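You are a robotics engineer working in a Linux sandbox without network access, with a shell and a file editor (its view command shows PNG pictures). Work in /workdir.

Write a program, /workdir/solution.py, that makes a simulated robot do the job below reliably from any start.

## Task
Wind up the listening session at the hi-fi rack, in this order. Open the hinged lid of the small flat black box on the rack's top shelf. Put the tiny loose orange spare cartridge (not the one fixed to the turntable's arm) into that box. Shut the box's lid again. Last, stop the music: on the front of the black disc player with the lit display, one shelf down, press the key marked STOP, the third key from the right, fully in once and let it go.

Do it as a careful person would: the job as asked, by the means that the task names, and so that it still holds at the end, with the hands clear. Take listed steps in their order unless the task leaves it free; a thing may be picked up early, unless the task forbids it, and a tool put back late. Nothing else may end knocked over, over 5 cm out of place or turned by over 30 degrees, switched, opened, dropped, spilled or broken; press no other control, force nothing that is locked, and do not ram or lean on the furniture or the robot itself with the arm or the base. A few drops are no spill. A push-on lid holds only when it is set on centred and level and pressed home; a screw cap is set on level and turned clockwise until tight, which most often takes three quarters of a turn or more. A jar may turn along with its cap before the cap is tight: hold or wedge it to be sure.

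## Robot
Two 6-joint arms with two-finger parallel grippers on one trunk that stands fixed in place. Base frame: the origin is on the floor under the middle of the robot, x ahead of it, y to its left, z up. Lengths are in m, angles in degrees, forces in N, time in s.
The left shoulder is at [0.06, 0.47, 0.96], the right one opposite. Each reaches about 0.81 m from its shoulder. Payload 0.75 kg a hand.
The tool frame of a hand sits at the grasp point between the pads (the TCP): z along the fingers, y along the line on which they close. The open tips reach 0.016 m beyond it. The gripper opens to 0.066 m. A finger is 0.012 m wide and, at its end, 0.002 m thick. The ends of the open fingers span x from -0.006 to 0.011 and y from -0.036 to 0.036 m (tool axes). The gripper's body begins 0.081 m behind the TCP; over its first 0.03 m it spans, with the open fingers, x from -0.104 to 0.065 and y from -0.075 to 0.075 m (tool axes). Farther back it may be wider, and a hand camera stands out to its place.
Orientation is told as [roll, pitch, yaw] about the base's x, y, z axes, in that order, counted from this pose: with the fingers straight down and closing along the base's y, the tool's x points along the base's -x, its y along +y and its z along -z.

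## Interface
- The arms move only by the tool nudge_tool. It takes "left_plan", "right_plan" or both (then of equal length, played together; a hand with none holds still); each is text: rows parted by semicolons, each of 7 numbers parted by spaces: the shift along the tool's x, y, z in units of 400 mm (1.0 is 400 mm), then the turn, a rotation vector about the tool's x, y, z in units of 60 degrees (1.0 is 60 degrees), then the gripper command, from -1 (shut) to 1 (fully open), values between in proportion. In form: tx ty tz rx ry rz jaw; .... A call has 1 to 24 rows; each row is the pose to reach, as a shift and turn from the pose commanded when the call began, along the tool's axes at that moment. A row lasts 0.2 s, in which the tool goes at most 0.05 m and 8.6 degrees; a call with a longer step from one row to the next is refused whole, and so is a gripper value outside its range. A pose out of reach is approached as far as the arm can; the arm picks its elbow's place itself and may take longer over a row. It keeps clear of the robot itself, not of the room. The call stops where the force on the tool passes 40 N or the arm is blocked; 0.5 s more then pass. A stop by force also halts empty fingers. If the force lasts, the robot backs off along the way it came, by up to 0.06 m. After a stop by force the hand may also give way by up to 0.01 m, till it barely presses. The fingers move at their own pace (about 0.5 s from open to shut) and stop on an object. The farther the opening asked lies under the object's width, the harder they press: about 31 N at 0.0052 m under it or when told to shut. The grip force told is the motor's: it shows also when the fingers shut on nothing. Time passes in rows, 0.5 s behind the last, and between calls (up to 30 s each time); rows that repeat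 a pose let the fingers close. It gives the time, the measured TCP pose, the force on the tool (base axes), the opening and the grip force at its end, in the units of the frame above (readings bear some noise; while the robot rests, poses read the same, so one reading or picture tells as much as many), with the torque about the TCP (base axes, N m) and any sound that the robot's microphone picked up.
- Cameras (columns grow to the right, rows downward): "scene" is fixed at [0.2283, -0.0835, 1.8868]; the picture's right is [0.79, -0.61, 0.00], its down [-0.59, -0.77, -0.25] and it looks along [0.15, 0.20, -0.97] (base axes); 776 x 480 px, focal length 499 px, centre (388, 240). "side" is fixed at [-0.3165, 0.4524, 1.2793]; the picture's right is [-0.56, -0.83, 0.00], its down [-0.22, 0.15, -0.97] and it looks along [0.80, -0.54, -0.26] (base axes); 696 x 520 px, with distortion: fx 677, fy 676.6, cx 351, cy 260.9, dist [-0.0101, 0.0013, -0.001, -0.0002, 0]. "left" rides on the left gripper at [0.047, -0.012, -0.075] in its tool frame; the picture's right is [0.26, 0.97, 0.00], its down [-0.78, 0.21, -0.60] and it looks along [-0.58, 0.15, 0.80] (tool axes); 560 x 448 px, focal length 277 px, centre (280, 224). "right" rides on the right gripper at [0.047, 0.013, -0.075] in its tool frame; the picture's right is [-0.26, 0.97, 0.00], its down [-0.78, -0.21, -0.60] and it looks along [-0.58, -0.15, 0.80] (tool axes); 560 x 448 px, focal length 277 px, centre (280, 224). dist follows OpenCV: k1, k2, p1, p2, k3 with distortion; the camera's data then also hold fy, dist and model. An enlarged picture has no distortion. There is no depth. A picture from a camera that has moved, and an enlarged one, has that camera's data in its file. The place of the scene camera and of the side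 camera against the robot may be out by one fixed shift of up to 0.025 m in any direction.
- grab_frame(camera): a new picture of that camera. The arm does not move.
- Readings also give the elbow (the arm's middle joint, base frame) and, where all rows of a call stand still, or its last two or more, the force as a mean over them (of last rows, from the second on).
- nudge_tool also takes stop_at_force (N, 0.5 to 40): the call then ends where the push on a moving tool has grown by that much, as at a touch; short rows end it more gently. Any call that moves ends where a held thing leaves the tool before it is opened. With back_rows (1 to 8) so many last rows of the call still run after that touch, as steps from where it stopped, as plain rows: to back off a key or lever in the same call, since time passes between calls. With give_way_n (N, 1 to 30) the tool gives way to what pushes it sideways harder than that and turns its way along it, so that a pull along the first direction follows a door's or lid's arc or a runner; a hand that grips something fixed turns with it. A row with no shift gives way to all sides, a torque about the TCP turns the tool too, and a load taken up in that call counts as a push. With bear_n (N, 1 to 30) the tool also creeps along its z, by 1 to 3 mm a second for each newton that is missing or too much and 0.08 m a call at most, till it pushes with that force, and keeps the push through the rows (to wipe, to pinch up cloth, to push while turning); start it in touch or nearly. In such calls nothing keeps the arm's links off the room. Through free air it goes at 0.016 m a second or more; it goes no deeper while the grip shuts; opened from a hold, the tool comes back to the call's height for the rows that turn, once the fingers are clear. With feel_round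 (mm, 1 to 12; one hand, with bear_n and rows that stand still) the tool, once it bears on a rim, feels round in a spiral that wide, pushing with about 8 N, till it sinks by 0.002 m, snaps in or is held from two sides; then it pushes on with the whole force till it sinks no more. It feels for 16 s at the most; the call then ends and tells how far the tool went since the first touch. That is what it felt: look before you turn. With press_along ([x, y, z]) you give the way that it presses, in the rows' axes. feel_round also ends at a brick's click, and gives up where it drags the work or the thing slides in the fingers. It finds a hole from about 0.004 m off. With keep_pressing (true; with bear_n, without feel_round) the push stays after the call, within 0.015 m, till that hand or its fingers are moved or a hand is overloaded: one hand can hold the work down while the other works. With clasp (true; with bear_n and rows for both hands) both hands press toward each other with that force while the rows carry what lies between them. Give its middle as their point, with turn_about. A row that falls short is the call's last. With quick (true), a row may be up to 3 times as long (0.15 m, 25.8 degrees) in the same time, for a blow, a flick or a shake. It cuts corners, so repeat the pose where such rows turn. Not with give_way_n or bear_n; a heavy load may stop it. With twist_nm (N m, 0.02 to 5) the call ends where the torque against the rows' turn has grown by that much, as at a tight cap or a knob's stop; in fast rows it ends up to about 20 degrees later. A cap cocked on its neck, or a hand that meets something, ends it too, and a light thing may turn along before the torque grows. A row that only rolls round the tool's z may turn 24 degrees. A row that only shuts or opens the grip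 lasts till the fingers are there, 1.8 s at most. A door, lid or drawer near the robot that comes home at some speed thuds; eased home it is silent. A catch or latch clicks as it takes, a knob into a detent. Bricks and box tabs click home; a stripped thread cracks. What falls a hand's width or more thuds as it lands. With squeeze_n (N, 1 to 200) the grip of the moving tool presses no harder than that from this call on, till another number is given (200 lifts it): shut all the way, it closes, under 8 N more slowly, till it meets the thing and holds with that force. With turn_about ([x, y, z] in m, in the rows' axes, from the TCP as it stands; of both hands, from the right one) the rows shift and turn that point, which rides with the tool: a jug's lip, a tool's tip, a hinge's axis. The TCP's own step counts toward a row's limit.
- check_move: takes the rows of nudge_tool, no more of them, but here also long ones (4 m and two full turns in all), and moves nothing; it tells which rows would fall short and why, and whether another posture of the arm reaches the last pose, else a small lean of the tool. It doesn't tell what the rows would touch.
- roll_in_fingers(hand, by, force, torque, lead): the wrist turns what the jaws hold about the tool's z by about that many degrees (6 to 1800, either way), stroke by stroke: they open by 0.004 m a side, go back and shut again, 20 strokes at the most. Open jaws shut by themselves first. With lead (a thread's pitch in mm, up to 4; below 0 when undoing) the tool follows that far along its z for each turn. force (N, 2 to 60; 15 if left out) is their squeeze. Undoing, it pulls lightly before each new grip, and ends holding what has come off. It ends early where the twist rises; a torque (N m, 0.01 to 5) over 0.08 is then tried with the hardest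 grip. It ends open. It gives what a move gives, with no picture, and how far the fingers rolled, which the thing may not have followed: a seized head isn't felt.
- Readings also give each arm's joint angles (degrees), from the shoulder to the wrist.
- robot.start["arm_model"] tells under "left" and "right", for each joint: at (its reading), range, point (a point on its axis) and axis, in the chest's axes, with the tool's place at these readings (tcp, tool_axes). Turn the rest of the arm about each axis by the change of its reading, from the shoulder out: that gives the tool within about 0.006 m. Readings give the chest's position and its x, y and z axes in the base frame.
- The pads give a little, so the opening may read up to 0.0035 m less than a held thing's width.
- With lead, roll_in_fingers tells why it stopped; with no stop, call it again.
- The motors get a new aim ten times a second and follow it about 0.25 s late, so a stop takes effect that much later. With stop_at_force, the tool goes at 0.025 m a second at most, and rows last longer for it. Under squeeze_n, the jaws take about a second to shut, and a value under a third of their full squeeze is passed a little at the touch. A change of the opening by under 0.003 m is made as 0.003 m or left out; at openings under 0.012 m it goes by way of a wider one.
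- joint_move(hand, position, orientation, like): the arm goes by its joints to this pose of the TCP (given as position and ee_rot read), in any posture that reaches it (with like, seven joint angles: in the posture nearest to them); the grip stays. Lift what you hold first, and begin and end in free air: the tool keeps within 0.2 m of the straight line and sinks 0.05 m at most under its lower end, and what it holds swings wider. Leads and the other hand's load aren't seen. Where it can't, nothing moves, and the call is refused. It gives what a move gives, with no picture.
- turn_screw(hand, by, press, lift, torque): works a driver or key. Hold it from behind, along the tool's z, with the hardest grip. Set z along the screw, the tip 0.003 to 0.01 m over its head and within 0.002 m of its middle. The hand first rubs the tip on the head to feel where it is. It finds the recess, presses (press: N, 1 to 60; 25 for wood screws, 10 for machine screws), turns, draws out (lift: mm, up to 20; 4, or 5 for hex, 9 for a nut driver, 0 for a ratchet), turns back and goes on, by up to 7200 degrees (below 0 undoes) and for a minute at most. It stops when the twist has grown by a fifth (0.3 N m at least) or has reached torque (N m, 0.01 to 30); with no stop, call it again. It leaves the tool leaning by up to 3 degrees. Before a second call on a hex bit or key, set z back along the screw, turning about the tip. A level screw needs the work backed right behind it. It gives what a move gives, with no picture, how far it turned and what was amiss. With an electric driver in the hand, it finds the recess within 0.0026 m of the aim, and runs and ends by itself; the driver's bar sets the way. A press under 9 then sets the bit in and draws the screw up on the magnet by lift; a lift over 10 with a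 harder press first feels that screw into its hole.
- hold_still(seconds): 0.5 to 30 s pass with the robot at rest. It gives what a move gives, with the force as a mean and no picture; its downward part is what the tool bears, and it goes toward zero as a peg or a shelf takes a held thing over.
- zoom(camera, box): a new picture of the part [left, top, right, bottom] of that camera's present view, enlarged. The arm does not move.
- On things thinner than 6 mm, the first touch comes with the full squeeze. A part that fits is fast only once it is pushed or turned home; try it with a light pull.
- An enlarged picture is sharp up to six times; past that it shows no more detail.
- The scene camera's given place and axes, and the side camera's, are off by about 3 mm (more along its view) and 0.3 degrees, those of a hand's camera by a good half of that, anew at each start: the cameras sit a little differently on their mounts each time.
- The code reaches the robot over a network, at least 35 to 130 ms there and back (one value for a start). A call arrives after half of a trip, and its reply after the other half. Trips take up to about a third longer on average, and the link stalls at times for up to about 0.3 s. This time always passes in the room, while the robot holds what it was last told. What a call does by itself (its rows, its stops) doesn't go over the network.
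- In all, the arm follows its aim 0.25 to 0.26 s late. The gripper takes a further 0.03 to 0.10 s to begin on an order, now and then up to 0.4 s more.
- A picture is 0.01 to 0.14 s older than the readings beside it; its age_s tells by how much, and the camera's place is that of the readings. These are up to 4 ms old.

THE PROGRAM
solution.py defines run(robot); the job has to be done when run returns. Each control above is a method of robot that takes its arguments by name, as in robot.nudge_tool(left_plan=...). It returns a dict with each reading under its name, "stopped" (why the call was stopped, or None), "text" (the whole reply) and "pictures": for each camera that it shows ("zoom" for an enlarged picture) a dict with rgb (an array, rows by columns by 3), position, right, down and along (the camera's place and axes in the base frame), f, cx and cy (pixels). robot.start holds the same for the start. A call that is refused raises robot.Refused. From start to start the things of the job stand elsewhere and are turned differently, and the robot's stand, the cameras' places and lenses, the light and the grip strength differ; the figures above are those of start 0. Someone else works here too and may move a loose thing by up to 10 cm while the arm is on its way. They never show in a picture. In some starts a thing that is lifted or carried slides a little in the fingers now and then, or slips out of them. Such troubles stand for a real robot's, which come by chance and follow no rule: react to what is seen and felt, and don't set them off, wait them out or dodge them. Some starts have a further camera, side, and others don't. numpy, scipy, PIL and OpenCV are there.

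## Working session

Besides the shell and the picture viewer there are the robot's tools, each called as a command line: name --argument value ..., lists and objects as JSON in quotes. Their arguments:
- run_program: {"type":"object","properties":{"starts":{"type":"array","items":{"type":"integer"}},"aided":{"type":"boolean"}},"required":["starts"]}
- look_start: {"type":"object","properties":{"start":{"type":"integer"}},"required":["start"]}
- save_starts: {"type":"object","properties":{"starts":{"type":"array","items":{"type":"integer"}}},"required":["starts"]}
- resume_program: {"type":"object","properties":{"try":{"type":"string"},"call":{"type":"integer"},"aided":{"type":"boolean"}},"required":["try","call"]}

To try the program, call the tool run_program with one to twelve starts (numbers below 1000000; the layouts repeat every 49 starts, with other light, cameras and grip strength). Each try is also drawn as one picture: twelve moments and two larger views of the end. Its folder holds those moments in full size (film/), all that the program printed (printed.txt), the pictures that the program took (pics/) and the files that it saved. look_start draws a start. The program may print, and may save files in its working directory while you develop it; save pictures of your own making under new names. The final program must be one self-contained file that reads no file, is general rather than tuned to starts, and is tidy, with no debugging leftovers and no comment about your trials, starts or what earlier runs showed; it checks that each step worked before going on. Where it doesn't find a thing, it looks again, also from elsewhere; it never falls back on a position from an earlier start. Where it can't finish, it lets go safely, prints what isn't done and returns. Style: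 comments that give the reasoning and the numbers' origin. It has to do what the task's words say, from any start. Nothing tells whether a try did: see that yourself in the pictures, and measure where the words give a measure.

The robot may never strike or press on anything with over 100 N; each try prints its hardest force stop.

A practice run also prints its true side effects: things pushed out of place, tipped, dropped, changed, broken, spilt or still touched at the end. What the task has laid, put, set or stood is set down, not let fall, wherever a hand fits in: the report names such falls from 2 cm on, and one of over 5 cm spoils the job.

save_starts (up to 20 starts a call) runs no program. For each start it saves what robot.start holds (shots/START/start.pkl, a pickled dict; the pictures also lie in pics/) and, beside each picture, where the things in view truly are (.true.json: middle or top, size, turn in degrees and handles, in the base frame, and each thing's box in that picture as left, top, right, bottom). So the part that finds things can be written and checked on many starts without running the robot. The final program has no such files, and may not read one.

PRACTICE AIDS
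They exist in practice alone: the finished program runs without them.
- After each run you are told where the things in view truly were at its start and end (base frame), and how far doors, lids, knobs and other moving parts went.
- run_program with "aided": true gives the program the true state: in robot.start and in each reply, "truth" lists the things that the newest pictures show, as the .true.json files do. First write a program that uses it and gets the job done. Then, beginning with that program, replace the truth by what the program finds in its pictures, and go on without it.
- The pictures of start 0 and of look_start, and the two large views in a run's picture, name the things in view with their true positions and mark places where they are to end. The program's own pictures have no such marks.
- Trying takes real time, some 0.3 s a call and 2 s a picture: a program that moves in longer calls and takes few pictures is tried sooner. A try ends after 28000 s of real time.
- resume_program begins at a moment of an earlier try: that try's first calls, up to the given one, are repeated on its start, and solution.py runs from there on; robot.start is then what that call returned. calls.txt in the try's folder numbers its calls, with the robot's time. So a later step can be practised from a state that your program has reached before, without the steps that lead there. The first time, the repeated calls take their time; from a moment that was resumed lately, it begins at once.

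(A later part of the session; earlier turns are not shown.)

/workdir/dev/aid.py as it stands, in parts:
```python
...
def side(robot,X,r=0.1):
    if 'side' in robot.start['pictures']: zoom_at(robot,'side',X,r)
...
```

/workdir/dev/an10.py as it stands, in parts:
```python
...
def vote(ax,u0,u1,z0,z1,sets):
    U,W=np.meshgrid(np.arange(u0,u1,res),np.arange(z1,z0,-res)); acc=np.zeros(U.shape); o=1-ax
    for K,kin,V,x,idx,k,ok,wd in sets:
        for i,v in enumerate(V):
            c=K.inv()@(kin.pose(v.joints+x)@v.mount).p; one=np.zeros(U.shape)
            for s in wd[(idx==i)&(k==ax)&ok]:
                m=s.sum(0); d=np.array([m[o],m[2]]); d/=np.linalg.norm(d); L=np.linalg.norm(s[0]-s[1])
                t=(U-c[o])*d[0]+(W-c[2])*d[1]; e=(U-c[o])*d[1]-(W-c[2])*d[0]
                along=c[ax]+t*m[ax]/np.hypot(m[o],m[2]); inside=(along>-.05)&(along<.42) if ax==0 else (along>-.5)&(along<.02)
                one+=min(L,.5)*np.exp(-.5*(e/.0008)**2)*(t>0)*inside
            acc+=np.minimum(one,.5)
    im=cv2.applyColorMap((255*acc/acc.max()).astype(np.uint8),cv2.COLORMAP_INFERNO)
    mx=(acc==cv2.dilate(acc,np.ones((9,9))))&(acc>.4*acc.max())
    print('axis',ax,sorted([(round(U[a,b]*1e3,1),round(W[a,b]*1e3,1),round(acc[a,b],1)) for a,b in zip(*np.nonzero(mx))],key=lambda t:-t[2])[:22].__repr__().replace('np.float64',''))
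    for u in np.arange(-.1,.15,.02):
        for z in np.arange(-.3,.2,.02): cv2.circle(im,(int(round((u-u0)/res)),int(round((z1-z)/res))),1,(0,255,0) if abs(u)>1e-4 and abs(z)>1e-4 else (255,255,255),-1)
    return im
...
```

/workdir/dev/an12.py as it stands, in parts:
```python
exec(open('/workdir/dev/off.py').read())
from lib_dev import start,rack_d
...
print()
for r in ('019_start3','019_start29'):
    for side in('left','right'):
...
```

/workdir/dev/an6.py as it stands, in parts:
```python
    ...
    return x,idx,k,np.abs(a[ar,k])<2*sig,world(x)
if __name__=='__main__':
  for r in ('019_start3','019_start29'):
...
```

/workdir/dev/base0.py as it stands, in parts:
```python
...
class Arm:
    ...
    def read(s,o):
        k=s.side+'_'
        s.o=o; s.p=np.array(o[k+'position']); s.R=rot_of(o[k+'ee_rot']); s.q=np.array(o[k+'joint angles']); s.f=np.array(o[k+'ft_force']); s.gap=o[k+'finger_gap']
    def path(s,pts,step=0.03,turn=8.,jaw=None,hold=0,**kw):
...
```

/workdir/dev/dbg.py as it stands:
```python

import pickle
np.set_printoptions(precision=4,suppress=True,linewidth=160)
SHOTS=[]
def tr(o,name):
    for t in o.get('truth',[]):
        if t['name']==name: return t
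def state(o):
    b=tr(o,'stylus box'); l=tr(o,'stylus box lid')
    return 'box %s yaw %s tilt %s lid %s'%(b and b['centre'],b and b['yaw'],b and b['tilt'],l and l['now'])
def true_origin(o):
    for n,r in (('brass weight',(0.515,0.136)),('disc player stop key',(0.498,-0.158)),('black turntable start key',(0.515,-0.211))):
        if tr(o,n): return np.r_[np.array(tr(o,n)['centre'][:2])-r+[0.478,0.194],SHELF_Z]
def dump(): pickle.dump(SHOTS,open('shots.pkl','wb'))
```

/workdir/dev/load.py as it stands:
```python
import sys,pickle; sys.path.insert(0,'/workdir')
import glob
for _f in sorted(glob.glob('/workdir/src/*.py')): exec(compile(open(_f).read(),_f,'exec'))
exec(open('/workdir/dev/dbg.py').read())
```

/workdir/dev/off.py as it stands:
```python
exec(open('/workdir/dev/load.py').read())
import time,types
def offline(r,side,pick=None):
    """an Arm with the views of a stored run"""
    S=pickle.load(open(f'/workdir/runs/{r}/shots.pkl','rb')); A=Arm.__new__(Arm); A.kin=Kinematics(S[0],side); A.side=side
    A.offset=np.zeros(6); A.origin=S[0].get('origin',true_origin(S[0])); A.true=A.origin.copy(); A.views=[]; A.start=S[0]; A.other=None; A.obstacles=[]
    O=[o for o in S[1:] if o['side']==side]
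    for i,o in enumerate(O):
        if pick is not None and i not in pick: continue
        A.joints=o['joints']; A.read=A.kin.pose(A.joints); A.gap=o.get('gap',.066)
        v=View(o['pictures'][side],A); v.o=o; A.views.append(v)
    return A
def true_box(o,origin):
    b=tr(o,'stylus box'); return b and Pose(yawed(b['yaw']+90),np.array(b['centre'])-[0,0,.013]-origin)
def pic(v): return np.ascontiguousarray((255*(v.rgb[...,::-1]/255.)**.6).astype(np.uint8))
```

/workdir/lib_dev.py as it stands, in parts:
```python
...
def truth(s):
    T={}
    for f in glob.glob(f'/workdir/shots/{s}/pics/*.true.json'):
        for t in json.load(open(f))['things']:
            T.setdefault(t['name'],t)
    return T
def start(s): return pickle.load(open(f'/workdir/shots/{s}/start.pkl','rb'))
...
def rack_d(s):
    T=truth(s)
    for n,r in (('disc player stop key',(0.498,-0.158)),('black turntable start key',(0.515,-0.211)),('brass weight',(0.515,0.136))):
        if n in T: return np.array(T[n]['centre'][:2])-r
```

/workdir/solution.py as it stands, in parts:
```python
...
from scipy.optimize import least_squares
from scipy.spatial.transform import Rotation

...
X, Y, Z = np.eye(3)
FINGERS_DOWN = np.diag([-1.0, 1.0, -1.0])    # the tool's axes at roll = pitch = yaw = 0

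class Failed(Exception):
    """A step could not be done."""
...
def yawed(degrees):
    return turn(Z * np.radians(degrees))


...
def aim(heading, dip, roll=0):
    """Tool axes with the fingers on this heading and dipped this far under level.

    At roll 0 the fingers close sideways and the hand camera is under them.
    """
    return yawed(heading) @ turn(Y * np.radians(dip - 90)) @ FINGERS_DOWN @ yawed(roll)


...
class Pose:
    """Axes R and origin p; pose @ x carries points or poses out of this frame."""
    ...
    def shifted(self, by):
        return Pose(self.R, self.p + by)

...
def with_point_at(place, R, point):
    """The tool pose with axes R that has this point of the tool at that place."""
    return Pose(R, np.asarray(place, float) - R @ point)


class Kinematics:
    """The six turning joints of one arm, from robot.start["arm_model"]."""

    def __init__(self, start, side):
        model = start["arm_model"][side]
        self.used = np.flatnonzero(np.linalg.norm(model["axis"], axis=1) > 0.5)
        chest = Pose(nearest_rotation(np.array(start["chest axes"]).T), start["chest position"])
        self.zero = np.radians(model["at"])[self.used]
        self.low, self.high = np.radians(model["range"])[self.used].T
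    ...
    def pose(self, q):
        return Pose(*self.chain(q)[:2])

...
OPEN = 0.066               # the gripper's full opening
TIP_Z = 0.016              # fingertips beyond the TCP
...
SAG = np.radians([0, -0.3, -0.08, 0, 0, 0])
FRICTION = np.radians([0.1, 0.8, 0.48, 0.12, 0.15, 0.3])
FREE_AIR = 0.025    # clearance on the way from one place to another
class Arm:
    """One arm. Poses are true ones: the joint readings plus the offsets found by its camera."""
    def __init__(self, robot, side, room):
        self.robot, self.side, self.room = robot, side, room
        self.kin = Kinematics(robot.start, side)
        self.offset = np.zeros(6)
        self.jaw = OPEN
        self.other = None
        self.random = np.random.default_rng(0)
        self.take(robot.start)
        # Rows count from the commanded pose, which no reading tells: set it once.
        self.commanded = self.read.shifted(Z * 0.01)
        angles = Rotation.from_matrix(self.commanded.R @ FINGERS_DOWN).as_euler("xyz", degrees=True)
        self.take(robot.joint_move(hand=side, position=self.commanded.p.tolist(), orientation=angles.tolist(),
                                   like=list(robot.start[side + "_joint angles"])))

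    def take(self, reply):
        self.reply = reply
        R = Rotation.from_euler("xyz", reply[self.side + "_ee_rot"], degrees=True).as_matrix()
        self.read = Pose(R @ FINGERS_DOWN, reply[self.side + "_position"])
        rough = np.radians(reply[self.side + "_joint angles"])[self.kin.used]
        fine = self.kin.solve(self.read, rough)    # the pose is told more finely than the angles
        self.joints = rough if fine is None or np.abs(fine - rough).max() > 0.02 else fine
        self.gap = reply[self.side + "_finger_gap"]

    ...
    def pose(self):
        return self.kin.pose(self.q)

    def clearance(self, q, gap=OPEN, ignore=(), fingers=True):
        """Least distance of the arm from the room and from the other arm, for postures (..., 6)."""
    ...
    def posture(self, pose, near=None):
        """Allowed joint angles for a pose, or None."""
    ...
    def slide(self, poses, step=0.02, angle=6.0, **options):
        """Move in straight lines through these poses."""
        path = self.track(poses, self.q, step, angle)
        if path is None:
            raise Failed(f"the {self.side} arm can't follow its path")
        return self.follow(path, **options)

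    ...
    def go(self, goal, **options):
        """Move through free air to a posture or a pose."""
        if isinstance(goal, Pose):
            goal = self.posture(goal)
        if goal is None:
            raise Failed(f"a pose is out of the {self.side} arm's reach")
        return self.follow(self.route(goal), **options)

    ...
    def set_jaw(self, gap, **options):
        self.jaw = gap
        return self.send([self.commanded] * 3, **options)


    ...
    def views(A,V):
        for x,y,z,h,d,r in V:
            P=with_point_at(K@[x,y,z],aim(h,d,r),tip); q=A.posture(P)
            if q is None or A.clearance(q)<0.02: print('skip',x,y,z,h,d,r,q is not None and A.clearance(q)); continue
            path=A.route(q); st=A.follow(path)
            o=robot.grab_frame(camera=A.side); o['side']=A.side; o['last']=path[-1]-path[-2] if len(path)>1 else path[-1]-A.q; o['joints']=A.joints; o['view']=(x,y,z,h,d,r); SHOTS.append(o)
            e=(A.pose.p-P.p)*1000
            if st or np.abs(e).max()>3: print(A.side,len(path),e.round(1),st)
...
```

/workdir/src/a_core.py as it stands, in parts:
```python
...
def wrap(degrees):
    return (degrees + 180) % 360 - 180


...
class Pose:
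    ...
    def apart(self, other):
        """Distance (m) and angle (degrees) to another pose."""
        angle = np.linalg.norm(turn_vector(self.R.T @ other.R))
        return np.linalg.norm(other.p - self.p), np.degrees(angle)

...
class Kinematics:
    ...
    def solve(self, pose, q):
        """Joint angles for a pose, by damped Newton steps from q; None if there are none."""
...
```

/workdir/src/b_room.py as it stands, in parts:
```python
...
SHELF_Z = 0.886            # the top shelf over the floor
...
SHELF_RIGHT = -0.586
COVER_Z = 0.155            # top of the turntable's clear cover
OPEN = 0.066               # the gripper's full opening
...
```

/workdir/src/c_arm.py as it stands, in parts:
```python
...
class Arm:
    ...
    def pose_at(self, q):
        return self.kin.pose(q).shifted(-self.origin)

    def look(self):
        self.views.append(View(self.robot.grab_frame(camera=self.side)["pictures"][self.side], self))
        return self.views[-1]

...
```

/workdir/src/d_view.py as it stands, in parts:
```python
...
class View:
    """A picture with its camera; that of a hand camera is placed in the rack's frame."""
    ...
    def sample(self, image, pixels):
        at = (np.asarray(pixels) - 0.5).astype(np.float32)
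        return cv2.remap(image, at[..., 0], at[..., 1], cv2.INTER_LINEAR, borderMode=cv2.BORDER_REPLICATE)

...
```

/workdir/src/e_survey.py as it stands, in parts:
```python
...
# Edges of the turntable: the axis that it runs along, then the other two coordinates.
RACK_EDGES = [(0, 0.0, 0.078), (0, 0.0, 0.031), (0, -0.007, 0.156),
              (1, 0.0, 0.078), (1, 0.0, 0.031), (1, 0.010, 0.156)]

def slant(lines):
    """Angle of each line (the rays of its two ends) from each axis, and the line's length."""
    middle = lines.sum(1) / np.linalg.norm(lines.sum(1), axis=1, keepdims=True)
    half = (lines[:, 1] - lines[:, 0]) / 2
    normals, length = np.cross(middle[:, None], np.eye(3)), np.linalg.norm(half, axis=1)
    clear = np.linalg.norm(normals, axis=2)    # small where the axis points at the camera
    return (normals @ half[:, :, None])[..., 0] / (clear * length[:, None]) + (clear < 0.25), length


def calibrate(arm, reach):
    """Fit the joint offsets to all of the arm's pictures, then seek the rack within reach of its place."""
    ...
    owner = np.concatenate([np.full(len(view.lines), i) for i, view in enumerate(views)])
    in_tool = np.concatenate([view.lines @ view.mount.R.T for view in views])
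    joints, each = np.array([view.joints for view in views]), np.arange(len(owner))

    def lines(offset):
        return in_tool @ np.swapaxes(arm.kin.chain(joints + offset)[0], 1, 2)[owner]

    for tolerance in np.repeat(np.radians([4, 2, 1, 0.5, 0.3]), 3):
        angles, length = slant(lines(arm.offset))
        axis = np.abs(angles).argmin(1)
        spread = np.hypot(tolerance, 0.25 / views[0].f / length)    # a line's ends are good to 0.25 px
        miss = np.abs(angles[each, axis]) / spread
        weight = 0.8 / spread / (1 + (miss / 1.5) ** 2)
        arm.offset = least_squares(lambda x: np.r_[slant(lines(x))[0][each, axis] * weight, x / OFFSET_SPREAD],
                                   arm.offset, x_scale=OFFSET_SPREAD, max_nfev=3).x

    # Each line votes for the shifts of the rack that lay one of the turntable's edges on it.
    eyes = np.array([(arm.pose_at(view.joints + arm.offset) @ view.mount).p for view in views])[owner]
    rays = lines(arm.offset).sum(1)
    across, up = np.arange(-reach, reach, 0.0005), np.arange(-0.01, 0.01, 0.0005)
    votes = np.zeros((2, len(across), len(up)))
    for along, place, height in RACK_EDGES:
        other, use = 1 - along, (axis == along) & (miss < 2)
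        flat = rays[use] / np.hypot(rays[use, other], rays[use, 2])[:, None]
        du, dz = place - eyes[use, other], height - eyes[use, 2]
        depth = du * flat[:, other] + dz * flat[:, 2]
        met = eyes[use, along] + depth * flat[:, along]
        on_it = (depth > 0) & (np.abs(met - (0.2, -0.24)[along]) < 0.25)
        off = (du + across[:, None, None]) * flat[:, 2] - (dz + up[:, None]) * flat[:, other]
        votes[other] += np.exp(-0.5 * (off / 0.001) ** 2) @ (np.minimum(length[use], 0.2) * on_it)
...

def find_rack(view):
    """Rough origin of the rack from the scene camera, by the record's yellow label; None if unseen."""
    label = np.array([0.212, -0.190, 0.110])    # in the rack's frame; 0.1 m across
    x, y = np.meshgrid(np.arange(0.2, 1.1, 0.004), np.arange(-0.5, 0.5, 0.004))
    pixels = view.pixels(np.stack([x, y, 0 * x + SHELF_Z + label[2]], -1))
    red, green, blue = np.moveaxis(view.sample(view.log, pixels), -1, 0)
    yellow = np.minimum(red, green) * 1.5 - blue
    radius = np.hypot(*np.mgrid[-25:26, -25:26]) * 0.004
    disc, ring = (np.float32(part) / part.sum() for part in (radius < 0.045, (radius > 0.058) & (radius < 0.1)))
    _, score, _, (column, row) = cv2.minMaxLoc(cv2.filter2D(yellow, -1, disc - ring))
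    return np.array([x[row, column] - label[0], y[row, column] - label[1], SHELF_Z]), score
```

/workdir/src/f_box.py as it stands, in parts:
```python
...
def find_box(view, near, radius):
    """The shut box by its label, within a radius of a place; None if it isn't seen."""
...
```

```bash
cd /workdir; python3 - <<'EOF'
s=open('src/e_survey.py').read()
s=s.replace('''    """Angle of each line (the rays of its two ends) from each axis, and the line's length."""''','''    """Angle of each line (the rays of its two ends) from each axis, how well it shows, and the line's length."""''')
s=s.replace('''(clear * length[:, None]) + (clear < 0.25), length''','''(clear * length[:, None]), clear, length''')
s=s.replace('''        angles, length = slant(lines(arm.offset))
        axis = np.abs(angles).argmin(1)''','''        angles, clear, length = slant(lines(arm.offset))
        axis = (np.abs(angles) + (clear < 0.25)).argmin(1)''')
open('src/e_survey.py','w').write(s)
EOF
cat > dev/an13.py <<'EOF'
exec(open('/workdir/dev/off.py').read())
res=.0005
def lines_of(A):
    for v in A.views:
        wd=v.lines@v.camera.R.T; a,s,L=slant(wd); k=(np.abs(a)+(s<.25)).argmin(1); ok=np.abs(a[np.arange(len(k)),k])<2*np.hypot(np.radians(.3),.25/277/L)
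        yield v,wd[ok],k[ok],L[ok]
def vote(ax,u0,u1,z0,z1,sets):
    U,W=np.meshgrid(np.arange(u0,u1,res),np.arange(z1,z0,-res)); acc=np.zeros(U.shape); o=1-ax
    for A,sh in sets:
        for v,wd,k,L in lines_of(A):
            c=v.camera.p+sh; one=np.zeros(U.shape)
            for s,l in zip(wd[k==ax],L[k==ax]):
                m=s.sum(0); d=np.array([m[o],m[2]]); d/=np.linalg.norm(d)
                t=(U-c[o])*d[0]+(W-c[2])*d[1]; e=(U-c[o])*d[1]-(W-c[2])*d[0]
                along=c[ax]+t*m[ax]/np.hypot(m[o],m[2]); inside=(along>-.05)&(along<.42) if ax==0 else (along>-.5)&(along<.02)
                one+=min(l,.2)*np.exp(-.5*(e/.0007)**2)*(t>0)*inside
            acc+=np.minimum(one,.3)
    im=cv2.applyColorMap((255*acc/acc.max()).astype(np.uint8),cv2.COLORMAP_INFERNO)
    mx=(acc==cv2.dilate(acc,np.ones((9,9))))&(acc>.35*acc.max())
    print('axis',ax,sorted([(round(U[a,b]*1e3,1),round(W[a,b]*1e3,1),round(acc[a,b],1)) for a,b in zip(*np.nonzero(mx))],key=lambda t:-t[2])[:16].__repr__().replace('np.float64','').replace('(','').replace('))',';').replace(')',''))
    return im
def box_shift(A):
    """shift of the frame that puts the label where it truly is, from all views"""
    M=np.zeros((3,3)); r=np.zeros(3)
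    for v in A.views:
        B=true_box(v.o,A.true); b=B and find_box(v,B.p,.06)
        if b:
            d=b.p+LID_Z*Z-v.camera.p; d/=np.linalg.norm(d); P=np.eye(3)-np.outer(d,d); M+=P; r+=P@(B.p-b.p)
    return np.linalg.solve(M,r)
if __name__=='__main__':
  sets=[]
  for r in ('019_start3','019_start29'):
    A=offline(r,'left'); v=calibrate(A,.02); sh=box_shift(A); sets.append((A,sh))
    print(r,np.degrees(A.offset).round(2),((A.origin-A.true)*1000).round(1),round(v,2),'shift',(sh*1000).round(1))
    vote(0,-.03,.13,-.03,.18,sets[-1:]); vote(1,-.03,.06,-.03,.18,sets[-1:])
  for r in ('019_start3','019_start29'):
    A=offline(r,'right'); v=calibrate(A,.02); print(r,np.degrees(A.offset).round(2),((A.origin-A.true)*1000).round(1),round(v,2))
    vote(0,-.62,-.40,-.03,.18,[(A,A.origin-A.true)]); vote(1,-.03,.06,-.24,.18,[(A,A.origin-A.true)])
EOF
python3 dev/an13.py
```

```text
019_start3 [-0.06  0.1   0.1   0.07 -2.2  -3.39] [ 6.5 -1.  -1.5] 3.75 shift [ 0.5 -0.7  1.6]
axis 0 [-1.5, 79.5, 3.4;, 102.5, -18.5, 2.6;, 100.5, -6.5, 2.1;, 106.0, -14.0, 2.1;, -7.5, 159.0, 1.9;, -10.5, 159.5, 1.8;, 13.5, 32.5, 1.8;, 87.0, 31.5, 1.6;, 17.5, 85.5, 1.5;, 95.0, -20.5, 1.5;, -28.5, 70.0, 1.4;, 126.0, 141.0, 1.3;, -8.0, 81.5, 1.3;, 123.5, 65.0, 1.3;, 96.5, -28.5, 1.3;, -18.0, 158.5, 1.2;]
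axis 1 [-0.5, 80.5, 1.4;, 0.0, 51.5, 1.4;, 39.5, 8.0, 1.4;, 1.5, 33.5, 1.3;, 10.5, 158.0, 1.1;, -16.5, 110.0, 1.1;, 16.5, 50.0, 1.1;, -6.0, 91.0, 1.0;, 10.0, 31.5, 1.0;, 28.5, 28.0, 1.0;, 31.0, 24.0, 1.0;, 49.0, -8.5, 1.0;, 7.5, 157.0, 0.9;, 5.0, 79.5, 0.9;, 21.5, 41.0, 0.9;, 32.5, 21.0, 0.9;]
019_start29 [-1.31 -0.15 -0.15  3.94  0.63  6.93] [-0.5 -4.5  1.5] 2.78 shift [-0.1  0.8  2.4]
axis 0 [105.5, -14.5, 2.4;, 2.0, 81.0, 2.3;, 103.5, -2.5, 2.2;, -6.5, 158.5, 1.6;, -3.0, 158.0, 1.6;, 87.0, 31.5, 1.6;, -8.0, 76.5, 1.5;, 90.5, -20.0, 1.5;, 109.0, 6.0, 1.4;, 102.0, 4.5, 1.4;, 95.5, -18.5, 1.4;, 91.0, 37.0, 1.3;, 9.0, 156.5, 1.2;, 14.0, 156.0, 1.1;, -7.0, 81.5, 1.1;, -30.0, 68.0, 1.1;]
axis 1 [0.0, 79.5, 1.2;, 40.0, 7.5, 1.2;, 2.5, 76.0, 1.1;, 11.5, 156.0, 1.0;, 9.0, 155.0, 1.0;, 2.0, 32.5, 1.0;, 30.0, 26.0, 0.9;, -29.5, 136.5, 0.8;, 17.0, 49.5, 0.8;, 30.0, 11.0, 0.8;, 47.0, 5.5, 0.8;, -26.5, 138.0, 0.7;, -10.5, 99.5, 0.7;, -3.5, 87.0, 0.7;, 8.5, 65.5, 0.7;, 19.5, 45.0, 0.7;]
019_start3 [-0.54 -0.2  -0.2   1.38 -0.28 -1.26] [ 1.5 14.   4.5] 0.07
axis 0 [-584.0, 0.5, 0.5;, -474.5, 158.0, 0.4;, -471.0, 156.0, 0.4;, -493.0, 28.5, 0.4;, -499.5, 26.5, 0.4;, -494.5, 18.5, 0.4;, -501.0, 17.5, 0.4;, -470.5, 180.0, 0.3;, -467.0, 180.0, 0.3;, -402.0, 179.5, 0.3;, -471.0, 177.0, 0.3;, -467.5, 177.0, 0.3;, -401.5, 177.0, 0.3;, -471.5, 174.5, 0.3;, -401.0, 174.5, 0.3;, -468.0, 174.0, 0.3;]
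axis 1 [11.0, 160.5, 1.2;, 1.0, 82.0, 1.2;, 23.0, 52.0, 1.1;, 3.0, 35.0, 1.0;, 39.5, 11.0, 1.0;, -27.5, 141.5, 0.9;, -0.5, 85.0, 0.9;, 5.5, 83.5, 0.9;, -6.5, 55.0, 0.9;, 17.0, 52.5, 0.9;, 3.5, 169.5, 0.8;, -15.5, 147.5, 0.8;, -19.0, 145.5, 0.8;, -23.0, 143.5, 0.8;, 53.0, 109.5, 0.8;, -6.5, 95.5, 0.8;]
019_start29 [ 0.11  0.07  0.07 -0.27 -1.73 -4.84] [ 6.5 16.5 -0.5] 0.11
axis 0 [-467.0, 159.5, 0.5;, -472.0, 154.0, 0.5;, -468.0, 152.0, 0.5;, -467.5, 180.0, 0.4;, -464.0, 180.0, 0.4;, -468.0, 177.0, 0.4;, -464.5, 176.5, 0.4;, -468.5, 174.0, 0.4;, -465.0, 173.5, 0.4;, -469.0, 171.0, 0.4;, -465.5, 170.0, 0.4;, -469.5, 168.0, 0.4;, -466.0, 166.5, 0.4;, -470.0, 165.5, 0.4;, -470.5, 162.5, 0.4;, -467.5, 156.0, 0.4;]
axis 1 [6.0, 49.5, 2.2;, 8.0, 30.5, 2.0;, 42.0, 23.5, 1.9;, 6.0, 77.0, 1.8;, 16.5, 29.0, 1.8;, 45.0, 6.5, 1.7;, 53.0, 4.0, 1.7;, 22.5, 47.5, 1.6;, 24.5, 12.5, 1.6;, 29.0, 46.5, 1.5;, 35.0, 25.0, 1.5;, 16.0, 14.5, 1.5;, -1.0, 50.0, 1.4;, 29.5, 11.0, 1.4;, 33.5, 10.0, 1.4;, 28.5, -121.0, 1.4;]
```

```bash
cd /workdir; python3 - <<'EOF'
s=open('src/e_survey.py').read()
s=s.replace('''RACK_EDGES = [(0, 0.0, 0.078), (0, 0.0, 0.031), (0, -0.007, 0.156),
              (1, 0.0, 0.078), (1, 0.0, 0.031), (1, 0.010, 0.156)]''','''RACK_EDGES = [(0, 0, 0.080), (0, 0, 0.033), (0, -0.0075, COVER_Z), (0, -0.472, COVER_Z),
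              (1, 0, 0.080), (1, 0.0015, 0.033), (1, 0.0105, COVER_Z), (1, 0.0395, 0.008)]''')
s=s.replace('''    votes = np.zeros((2, len(across), len(up)))
''','''    votes = np.zeros((2, len(across), len(up))) - 0.2 * (across[:, None] / reach) ** 2    # in doubt, stay
''')
i=s.index('def find_rack')
s=s[:i]+'''def find_rack(view):
    """Rough origin of the rack from the scene camera, by the yellow label on the black record."""
    label = np.array([0.219, -0.187, 0.110])    # in the rack's frame; it is 0.1 m across
    x, y = np.meshgrid(np.arange(0.2, 1.1, 0.004), np.arange(-0.5, 0.5, 0.004))
    pixels = view.pixels(np.stack([x, y, 0 * x + SHELF_Z + label[2]], -1))
    red, green, blue = np.moveaxis(view.sample(view.log, pixels), -1, 0)
    u, v = np.mgrid[-25:26, -25:26] * 0.004
    radius, sector = np.hypot(u, v), np.floor(np.arctan2(u, v) / np.pi * 4) % 8

    def yellow_over(part):
        return cv2.filter2D(np.minimum(red, green) * 1.5 - blue, -1, np.float32(part) / part.sum())

    ring = np.sort([yellow_over((radius > 0.058) & (radius < 0.1) & (sector == i)) for i in range(8)], 0)
    _, score, _, (column, row) = cv2.minMaxLoc(yellow_over(radius < 0.045) - ring[-2])
    return np.array([x[row, column] - label[0], y[row, column] - label[1], SHELF_Z]), score
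'''
open('src/e_survey.py','w').write(s)
s=open('src/b_room.py').read()
s=s.replace('COVER_Z = 0.155 ','COVER_Z = 0.158 ')
open('src/b_room.py','w').write(s)
EOF
cat > dev/an12.py <<'EOF'
exec(open('/workdir/dev/off.py').read())
from lib_dev import start,rack_d
for s in range(30):
    o,sc=find_rack(View(start(s)['pictures']['scene'])); print(s,((o[:2]-rack_d(s)-[.478,.194])*1000).round(),round(sc,2),end=' | ')
print()
for r in ('019_start3','019_start29'):
    F=offline(r,'left'); calibrate(F,.02)
    for pick in (None,[0,19,2,3],[0,19,2,3,6],[0,19,2,3,6,9],[0,19,2,3,6,10],[19,2,3,6,10,16],[19,2,3,6,12,15]):
        A=offline(r,'left',pick); A.origin=A.origin+[.015,-.02,0]; v=calibrate(A,.04)
        E=np.array([np.r_[(A.pose_at(w.joints+A.offset).p-F.pose_at(w.joints+F.offset).p)*1000,A.pose_at(w.joints+A.offset).apart(F.pose_at(w.joints+F.offset))[1]] for w in F.views])
        print(r,pick,np.degrees(A.offset).round(2),((A.origin-A.true)*1000).round(1),round(v,2),'max err',np.abs(E).max(0).round(1))
    for v in F.views:
        B=true_box(v.o,F.true); b=find_box(v,[.05,.05],.15)
        if b and B: print(((b.p-B.p)*1000).round(1)[:2],round(wrap(b.yaw-B.yaw),1),end=';')
    A=offline(r,'right'); v=calibrate(A,.012); print('\nright',np.degrees(A.offset).round(2),((A.origin-A.true)*1000).round(1),round(v,2))
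EOF
python3 dev/an12.py
```

```text
0 [-13.   1.] 1.21 | 1 [19.  3.] 1.0 | 2 [ -5. -19.] 0.92 | 3 [-5.  3.] 1.01 | 4 [11. -1.] 1.16 | 5 [-3.  7.] 1.26 | 6 [13.  7.] 0.93 | 7 [-1. -3.] 0.94 | 8 [-9.  9.] 1.29 | 9 [ 1. 15.] 1.13 | 10 [-5.  5.] 1.32 | 11 [-1. -3.] 1.39 | 12 [  7. -15.] 1.41 | 13 [-3.  7.] 1.09 | 14 [  3. -11.] 1.01 | 15 [  7. -13.] 0.65 | 16 [ 5. -5.] 1.07 | 17 [11.  3.] 1.25 | 18 [-347.  291.] 0.54 | 19 [-7. -7.] 1.34 | 20 [ -5. -11.] 1.16 | 21 [ 9. -1.] 1.24 | 22 [ 1. -3.] 1.3 | 23 [-7. -1.] 1.08 | 24 [-11.  -5.] 1.09 | 25 [ 1. -5.] 1.06 | 26 [-7.  7.] 1.35 | 27 [ 9. -3.] 1.35 | 28 [-13.  -9.] 1.42 | 29 [ 5. -5.] 1.28 | 
019_start3 None [-0.06  0.1   0.1   0.07 -2.2  -3.39] [ 6.5 -1.  -3.5] 5.65 max err [0. 0. 0. 0.]
019_start3 [0, 19, 2, 3] [-0.1   0.19  0.19  0.04 -2.34 -3.39] [ 7.5 -1.  -5. ] 0.89 max err [1.1 0.6 0.7 0.2]
019_start3 [0, 19, 2, 3, 6] [-0.13  0.15  0.15  0.05 -2.26 -3.42] [ 6.5 -0.5 -4. ] 1.39 max err [0.6 0.2 0.2 0.1]
019_start3 [0, 19, 2, 3, 6, 9] [-0.21  0.15  0.15  0.1  -2.23 -3.5 ] [ 6.5  0.  -4. ] 1.46 max err [1.  0.3 0.2 0.2]
019_start3 [0, 19, 2, 3, 6, 10] [-0.2   0.09  0.09  0.07 -2.1  -3.49] [ 6.   0.5 -3. ] 1.46 max err [1.8 0.7 0.6 0.2]
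019_start3 [19, 2, 3, 6, 10, 16] [-0.1   0.07  0.07  0.05 -2.12 -3.38] [ 6.  -0.5 -2.5] 1.41 max err [1.1 0.2 0.8 0.1]
019_start3 [19, 2, 3, 6, 12, 15] [-0.07  0.09  0.09 -0.01 -2.11 -3.36] [ 6.5 -1.  -4. ] 1.38 max err [0.4 0.5 0.8 0.1]
[-0.1  0.3] -0.1;[-0.   0.1] 0.1;[0.3 0.5] 0.0;[-0.2  0.3] 0.0;[-0.8  0.5] -0.0;[-0.6  0.9] 0.0;[-0.3  0.4] -0.0;[-0.4  0.4] 0.0;[0.7 0.7] 0.2;[-0.4  1.4] 0.1;[-0.2  0.5] 0.1;
right [-0.54 -0.2  -0.2   1.38 -0.28 -1.26] [1.  1.5 2.5] 0.35
019_start29 None [-1.31 -0.15 -0.15  3.94  0.63  6.93] [-1.  -4.  -0.5] 4.16 max err [0.  0.5 0.  0. ]
019_start29 [0, 19, 2, 3] [-0.91  0.1   0.1   3.79  0.14  7.33] [  3. -12.  -9.] 0.48 max err [8.2 5.1 6.  1. ]
019_start29 [0, 19, 2, 3, 6] [-1.2  -0.18 -0.18  3.9   0.69  7.03] [-0.5 -6.5 -1.5] 0.93 max err [1.4 1.5 1.5 0.2]
019_start29 [0, 19, 2, 3, 6, 9] [-1.23 -0.16 -0.16  3.92  0.65  7.  ] [-1.  -5.5 -1. ] 1.05 max err [0.6 0.6 0.7 0.1]
019_start29 [0, 19, 2, 3, 6, 10] [-1.39 -0.18 -0.18  3.98  0.72  6.86] [-1.  -4.  -0.5] 1.07 max err [0.8 0.3 0.7 0.2]
019_start29 [19, 2, 3, 6, 10, 16] [-1.33 -0.15 -0.15  4.02  0.63  6.84] [-1.5 -5.  -1. ] 1.06 max err [0.7 0.7 0.8 0.1]
019_start29 [19, 2, 3, 6, 12, 15] [-1.25 -0.21 -0.21  3.95  0.72  6.96] [-2.5 -4.   0.5] 0.98 max err [1.4 1.2 0.2 0.2]
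[ 1.2 -0.8] 0.2;[ 0.2 -1.1] 0.1;[-0.  -0.3] 0.2;[-0.5  0.1] 0.3;[-0.3  0.2] 0.2;[-0.7  0.2] 0.3;[-1.2  0.6] 0.2;[-0.3  0.3] 0.2;[ 2.  -1.3] 0.3;[ 2.1 -2.6] 0.2;[ 1.8 -1.2] 0.3;[-0.3 -0.2] 0.3;[ 0.1 -2. ] 0.1;[ 1.2 -0.5] 0.1;
right [ 0.11  0.07  0.07 -0.27 -1.73 -4.84] [ 6.   4.5 -2.5] 0.46
```

```bash
cd /workdir; python3 - <<'EOF'
s=open('src/e_survey.py').read()
s=s.replace('''    return np.array([x[row, column] - label[0], y[row, column] - label[1], SHELF_Z]), score
''','''    if score < 0.7:    # the label scores 0.9 or more, patches of floor 0.55 at most
        return None
    return np.array([x[row, column] - label[0], y[row, column] - label[1], SHELF_Z])
''')
open('src/e_survey.py','w').write(s)
EOF
cat > src/h_job.py <<'EOF'


# ---------------------------------------------------------------- the job

TIPS = np.array([0.002, 0, TIP_Z])        # between the fingertips, in the tool's frame
TIPS_LOW = np.array([0.008, 0, TIP_Z])    # their edge that comes down first on a slant

# Places of the fingertips with heading, dip and roll. They show the rack from all the ways that
# the hands will work from, and keep 5 cm from it, as its place is known only to 3 cm at first.
SURVEY = {
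    "left": [(-0.08, 0.05, 0.28, 0, 75, 0), (-0.10, -0.10, 0.20, -30, 70, 0), (-0.10, 0.02, 0.13, -20, 42, 0),
             (-0.06, 0.12, 0.20, -20, 70, 0), (-0.05, 0.12, 0.15, -45, 50, 0), (0.04, 0.14, 0.13, -95, 50, 0),
             (0.05, 0.18, 0.09, -90, 10, -90)],
    "right": [(-0.08, -0.45, 0.28, 0, 75, 0), (-0.09, -0.30, 0.23, 30, 65, 0), (-0.10, -0.38, 0.14, -15, 55, 0),
              (-0.09, -0.25, 0.08, 25, 38, 0), (-0.09, -0.36, 0.09, 0, 40, -50), (-0.09, -0.36, 0.07, 0, 40, 0)]}

LANE_Y = 0.078           # here the box's corners pass the turntable, and its middle is over the shelf
LANE_X = (0.0, 0.05)
AT_WALL = Pose(yawed(-90), [0.05, 0.066, 0])    # the box with its hinge toward the turntable


def tips_at(place, heading, dip, roll=0, point=TIPS):
    return with_point_at(place, aim(heading, dip, roll), point)


def box_solid(box, height=LID_Z):
    return box, (-BOX_LONG / 2, -BOX_WIDE / 2, 0), (BOX_LONG / 2, BOX_WIDE / 2, height)


class Job:
    def __init__(self, robot):
        self.robot = robot
        self.left, self.right = Arm(robot, "left"), Arm(robot, "right")
        self.left.other, self.right.other = self.right, self.left
        self.box = self.box_home = None

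    # ------------------------------------------------------------ looking round

    def park_pose(self, arm, out=0.5):
        """Fingers down beside the robot's shoulder, higher than all the furniture."""
        return Pose(aim(0, 80), [0.25, out if arm is self.left else -out, 1.2]).shifted(-arm.origin)

    def park(self, arm):
        arm.go(self.park_pose(arm))

    def find_the_rack(self):
        for out in (0.48, 0.58, 0.38):
            for arm in (self.left, self.right):
                goal = self.park_pose(arm, out)
                arm.slide([Pose(arm.pose.R, [*arm.pose.p[:2], goal.p[2]]), goal], step=0.04)
            origin = find_rack(View(self.robot.grab_frame(camera="scene")["pictures"]["scene"]))
            if origin is not None:
                self.left.origin = self.right.origin = origin
                return
        raise Failed("the rack isn't seen")

    def survey(self, arm, reach):
        for x, y, z, *angles in SURVEY[arm.side]:
            q = arm.posture(tips_at([x, y, z], *angles))
            if q is not None and arm.clearance(q) > FREE_AIR:
                arm.go(q)
                arm.look()
        calibrate(arm, reach)

    # ------------------------------------------------------------ moving the box

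    def note_box(self, box, height=LID_Z):
        self.box = box
        self.left.obstacles = self.right.obstacles = [box_solid(box, height)]

    def seek_box(self):
        """Find the shut box anywhere beside the turntable."""
        arm = self.left
        for x, y, z, heading in ((-0.04, 0.10, 0.18, -25), (0.04, 0.13, 0.18, -40), (-0.12, 0.06, 0.18, -20),
                                 (0.04, 0.16, 0.15, -80)):
            q = arm.posture(tips_at([x, y, z], heading, 68))
            if q is not None:
                arm.go(q)
                box = find_box(arm.look(), [x + 0.08, 0.05], 0.17)
                if box:
                    return self.note_box(box)
        raise Failed("the box isn't seen")

    def hover_over_box(self, heading):
        """Bring the fingertips just over the lid, and make sure that the box is still there."""
        arm = self.left
        for _ in range(5):
            above = tips_at(self.box.p + (LID_Z + 0.025) * Z - 0.015 * yawed(heading)[:, 0], heading, 62, 0, TIPS_LOW)
            arm.go(above, jaw=0.058)
            box = find_box(arm.look(), self.box.p, 0.07)
            if box is None:
                self.seek_box()
                continue
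            moved = box.apart(self.box)[0]
            self.note_box(box)
            if moved < 0.02:
                return
        raise Failed("the box keeps moving")

    def bring_box(self, goal, near, straight):
        """Drag the shut box with two fingertips on its lid till it is this near (m, degrees) to a pose.

        The tips are too close together to twist it on the spot against the shelf's friction,
        but while it slides it turns with them. So it is turned on a zigzag along the turntable.
        """
        arm = self.left
        for _ in range(8):
            angle = np.clip(1.1 * wrap(goal.yaw - self.box.yaw), -52, 52)
            self.hover_over_box(-66 - angle / 2)
            self.box_home = self.box_home or self.box
            box, rest = self.box, wrap(goal.yaw - self.box.yaw)
            if abs(rest) < straight and box.apart(goal)[0] < near:
                return
            start = arm.pose.R @ Z
            heading, angle = np.degrees(np.arctan2(start[1], start[0])), np.clip(1.1 * rest, -52, 52)
            passes = int(np.ceil(abs(angle) / 17.5)) if abs(rest) >= straight else 0
            first = int(box.p[0] < np.mean(LANE_X))
            way = [([LANE_X[(first + i) % 2], LANE_Y, 0], angle * (i + 1) / passes) for i in range(passes)]
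            if passes and abs(box.p[0] - np.mean(LANE_X)) > 0.04:
                way.insert(0, ([box.p[0], LANE_Y, 0], 0))
            if abs(angle) < 52:    # the box trails the tips by some 5 mm
                step = goal.p - (way[-1][0] if way else box.p)
                way.append((goal.p + 0.005 * step / max(np.linalg.norm(step), 0.005), angle * (passes > 0)))
            sunk = (LID_Z - 0.016) * Z    # the arm gives 0.5 N a millimetre, so this presses with 8 N
            arm.slide([tips_at(box.p + z, heading, 62, 0, TIPS_LOW) for z in ((LID_Z + 0.008) * Z, sunk)], step=0.008)
            arm.slide([tips_at(place + sunk, heading + turned, 62, 0, TIPS_LOW) for place, turned in way],
                      step=0.008, angle=4)
            place, turned = way[-1]
            arm.slide([tips_at(place + (LID_Z + 0.025) * Z, heading + turned, 62, 0, TIPS_LOW)])
            self.note_box(Pose(yawed(box.yaw + 0.9 * turned), place))
        raise Failed("the box doesn't follow the fingers")
EOF
cat > dev/trace.py <<'EOF'

import sys as _sys, time as _time
_LOG=open('trace.txt','w'); LAST={}
def log(*a): print(*a,file=_LOG,flush=True)
def true_state(A):
    o=A.reply; b=tr(o,'stylus box'); l=tr(o,'stylus box lid'); c=tr(o,'spare cartridge'); O=LAST.get('origin'); s=''
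    if O is None: return s
    mm=lambda v:' '.join('%d'%x for x in np.round((np.array(v)-O)*1000))
    if b: s+='box %s y%d t%d'%(mm(b['centre']),wrap(b['yaw']+90),b['tilt'])
    if l: s+=' lid %.1f'%l['now']
    if c: s+=' | c %s y%d t%d'%(mm(c['centre']),c['yaw'],c['tilt'])
    return s
def _who():
    f=_sys._getframe(2)
    while f and not isinstance(f.f_locals.get('self'),Job) and f.f_code.co_name not in('run','probe'): f=f.f_back
    return '%s:%d'%(f.f_code.co_name[:12],f.f_lineno) if f else '?'
_send=Arm.send
def _tsend(A,rows,**k):
    r=_send(A,rows,**k); P=A.pose; z=P.R[:,2]
    log('%-16s %s n%-2d t%.0f tip %s h%d d%d g%d f %s | %s%s'%(_who(),A.side[0],len(rows),A.reply['clock'],' '.join('%d'%v for v in np.round(P@[0.002,0,TIP_Z]*1000)),np.degrees(np.arctan2(z[1],z[0])),np.degrees(np.arcsin(-z[2])),A.gap*1000,' '.join('%d'%v for v in A.reply[A.side+'_ft_force']),true_state(A),' STOP '+r[:70] if r else ''),A.reply.get('sound') or A.reply.get('sounds') or '')
    return r
Arm.send=_tsend
_look=Arm.look
def _tlook(A):
    o=A.robot.grab_frame(camera=A.side); A.views.append(View(o['pictures'][A.side],A)); o=dict(o,side=A.side,joints=A.joints,gap=A.gap,who=_who(),offset=A.offset,origin=A.origin); A.views[-1].o=o; SHOTS.append(o)
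    return A.views[-1]
Arm.look=_tlook
_cal=calibrate
def calibrate(A,reach):
    r=_cal(A,reach); log('CAL',A.side,len(A.views),np.degrees(A.offset).round(2),None if LAST.get('origin') is None else ((A.origin-LAST['origin'])*1000).round(1),r); return r
def begin(robot):
    SHOTS.append(dict(robot.start)); LAST['origin']=true_origin(robot.start)
    if LAST['origin'] is None and robot.start.get('truth'): LAST['origin']=true_origin(robot.grab_frame(camera='right'))
    SHOTS[0]['origin']=LAST['origin']
def side_shot(robot,X,r=0.1,cam='side'):
    if cam not in robot.start['pictures']: return
    v=View(robot.start['pictures'][cam]); X=np.array(X)+LAST['origin']; u,w=v.pixels(X); k=v.f*r/np.linalg.norm(X-v.camera.p); H,W=v.rgb.shape[:2]
    b=[max(0,int(u-k*1.3)),max(0,int(w-k)),min(W,int(u+k*1.3)),min(H,int(w+k))]
    if b[2]-b[0]>20 and b[3]-b[1]>20: robot.zoom(camera=cam,box=b)
EOF
cat > dev/p2.py <<'EOF'

def probe(robot):
    J=Job(robot); L=J.left; J.find_the_rack(); J.survey(L,0.04)
    J.seek_box(); J.bring_box(AT_WALL,0.012,7); calibrate(L,0.01)
    front=J.box@[-0.06,0,0]; x=front[0]
    def low(y,z,dip,gap): return tips_at([x,y,z],-90,dip,-90,np.array([0.002,gap/2,TIP_Z]))
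    L.go(low(front[1]+0.025,0.022,-4,0),jaw=0)
    L.slide([low(front[1]+0.004,0.021,-4,0)],step=0.008)
    L.slide([low(0.12-0.002,0.021,-4,0)],step=0.005)
    Y0=0.12-0.018
    L.slide([low(Y0,0.021,-4,0)],step=0.008)
    for g,z,d in ((0.016,0.015,-4),(0.03,0.013,-2),(0.045,0.013,6),(0.066,0.013,16)):
        L.slide([low(Y0,z,d,g)],step=0.004,angle=4,jaw=g)
    side_shot(robot,[x,0.08,0.04])
    L.slide([low(0.14,0.016,16,0.066)],step=0.01); L.look()
    L.slide([low(0.14,0.036,21,0.004)],jaw=0.004); L.look()
    for y,z,d,g in ((0.075,0.028,21,0.004),(0.055,0.028,23,0.04),(0.04,0.024,30,0.045),(0.03,0.022,35,0.05)):
        L.slide([low(L.pose.p[1]-0.016,z+0.005,d,g)],jaw=g)
        L.slide([low(y,z+0.005,d,g)],step=0.01)
        for gg in np.linspace(g,0.066,3)[1:]: L.slide([low(y,z-0.006,d,gg)],step=0.008,jaw=gg)
        side_shot(robot,[x,0.06,0.06],0.12)
    L.slide([low(0.04,0.035,35,0.03)],jaw=0.03); L.slide([low(0.12,0.09,35,0.03)]); L.set_jaw(OPEN); L.look()
    J.note_box(Pose(yawed(-90),[x,0.066,0])); L.obstacles.append((Pose(np.eye(3),[x,0,0]),(-.04,0,0),(.04,.04,.15)))
    for v in ((x-0.01,0.12,0.13,-90,60,-90),(x-0.06,0.12,0.10,-50,55,0),(x-0.09,0.08,0.10,-20,50,0),(x-0.1,0.08,0.16,-20,62,0)):
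        L.go(tips_at(v[:3],*v[3:])); L.look()
def run(robot):
    begin(robot)
    try: probe(robot)
    finally: dump()
EOF
cat > dev/fake.py <<'EOF'
import sys; sys.path.insert(0,'/workdir')
import numpy as np, time
from lib_dev import start, truth
class Fake:
    """kinematic stand-in: goes exactly where it is told"""
    class Refused(Exception): pass
    def __init__(s,n,G):
        s.start=start(n); s.start['truth']=list(truth(n).values()); s.G=G; s.o={k:v for k,v in s.start.items() if k!='pictures'}; s.o['stopped']=None; s.K={a:G['Kinematics'](s.start,a) for a in('left','right')}; s.rows=0
    def put(s,side,P):
        G=s.G; K=s.K[side]; q=K.solve(P,np.radians(s.o[side+'_joint angles'])[K.used]); a=np.zeros(7); a[K.used]=np.degrees(q)
        s.o=dict(s.o); s.o.update({side+'_position':P.p,side+'_ee_rot':G['Rotation'].from_matrix(P.R@G['FINGERS_DOWN']).as_euler('xyz',degrees=True),side+'_joint angles':a})
    def get(s,side): G=s.G; return G['Pose'](G['Rotation'].from_euler('xyz',s.o[side+'_ee_rot'],degrees=True).as_matrix()@G['FINGERS_DOWN'],s.o[side+'_position'])
    def joint_move(s,hand,position,orientation,like):
        G=s.G; s.put(hand,G['Pose'](G['Rotation'].from_euler('xyz',orientation,degrees=True).as_matrix()@G['FINGERS_DOWN'],position)); return s.o
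    def nudge_tool(s,left_plan=None,right_plan=None,**kw):
        G=s.G; side='left' if left_plan else 'right'; P0=s.get(side)
        for r in (left_plan or right_plan).split(';'):
            r=np.array(r.split(),float); s.put(side,P0@G['Pose'](G['turn'](np.radians(r[3:6]*60)),r[:3]*.4)); s.rows+=1
        s.o[side+'_finger_gap']=(r[6]+1)*.033
        return s.o
    def grab_frame(s,camera): return dict(s.o,pictures=s.start['pictures'])
    def zoom(s,**k): return s.o
if __name__=='__main__':
    import os; os.chdir('/tmp')
    G={}; exec(compile(open('/workdir/solution.py').read(),'solution.py','exec'),G); G['SAG']*=0; G['FRICTION']*=0; G['dump']=lambda:0
    from lib_dev import rack_d
    for n in map(int,sys.argv[1:]):
        t=time.time(); f=Fake(n,G); O=np.r_[rack_d(n)+[.478,.194],.886]; b=truth(n).get('stylus box'); S={'J':None}
        G['calibrate']=lambda *a:1; G['find_rack']=lambda v:O; G['Arm'].look=lambda A:S.update(A=A)
        G['find_box']=lambda v,*a:S['A'].obstacles[0][0] if S['A'].obstacles else G['Pose'](G['yawed'](b['yaw']+90),np.array(b['centre'])-O-[0,0,.013])
        try: G['run'](f)
        except Exception as e:
            import traceback; print('   ',[(x.name,x.lineno) for x in traceback.extract_tb(e.__traceback__)][2:],e)
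        print(n,rack_d(n).round(2),'rows',f.rows,'%.1fs'%(time.time()-t))
EOF
cat > mk.sh <<'EOF'
#!/bin/bash
cd /workdir; cat src/*.py dev/dbg.py dev/trace.py "$@" > solution.py
EOF
chmod +x mk.sh; ./mk.sh dev/p2.py; timeout 550 python3 dev/fake.py 0 2 5 6 18 20 24 25 22
```

```text
0 [0. 0.] rows 416 1.2s
    [('probe', 785), ('find_the_rack', 648), ('slide', 297)] the left arm can't follow its path
2 [-0.1 -0.1] rows 0 0.0s
5 [-0.15  0.05] rows 413 1.1s
6 [0.05 0.05] rows 429 1.1s
    [('probe', 785), ('find_the_rack', 648), ('slide', 297)] the right arm can't follow its path
18 [-0.15 -0.05] rows 11 0.1s
20 [-0.1  0.1] rows 416 1.2s
    [('probe', 785), ('find_the_rack', 648), ('slide', 297)] the left arm can't follow its path
24 [-0.05 -0.15] rows 0 0.0s
    [('probe', 785), ('find_the_rack', 648), ('slide', 297)] the right arm can't follow its path
25 [ 0.05 -0.05] rows 9 0.1s
22 [0.05 0.  ] rows 402 0.9s
```

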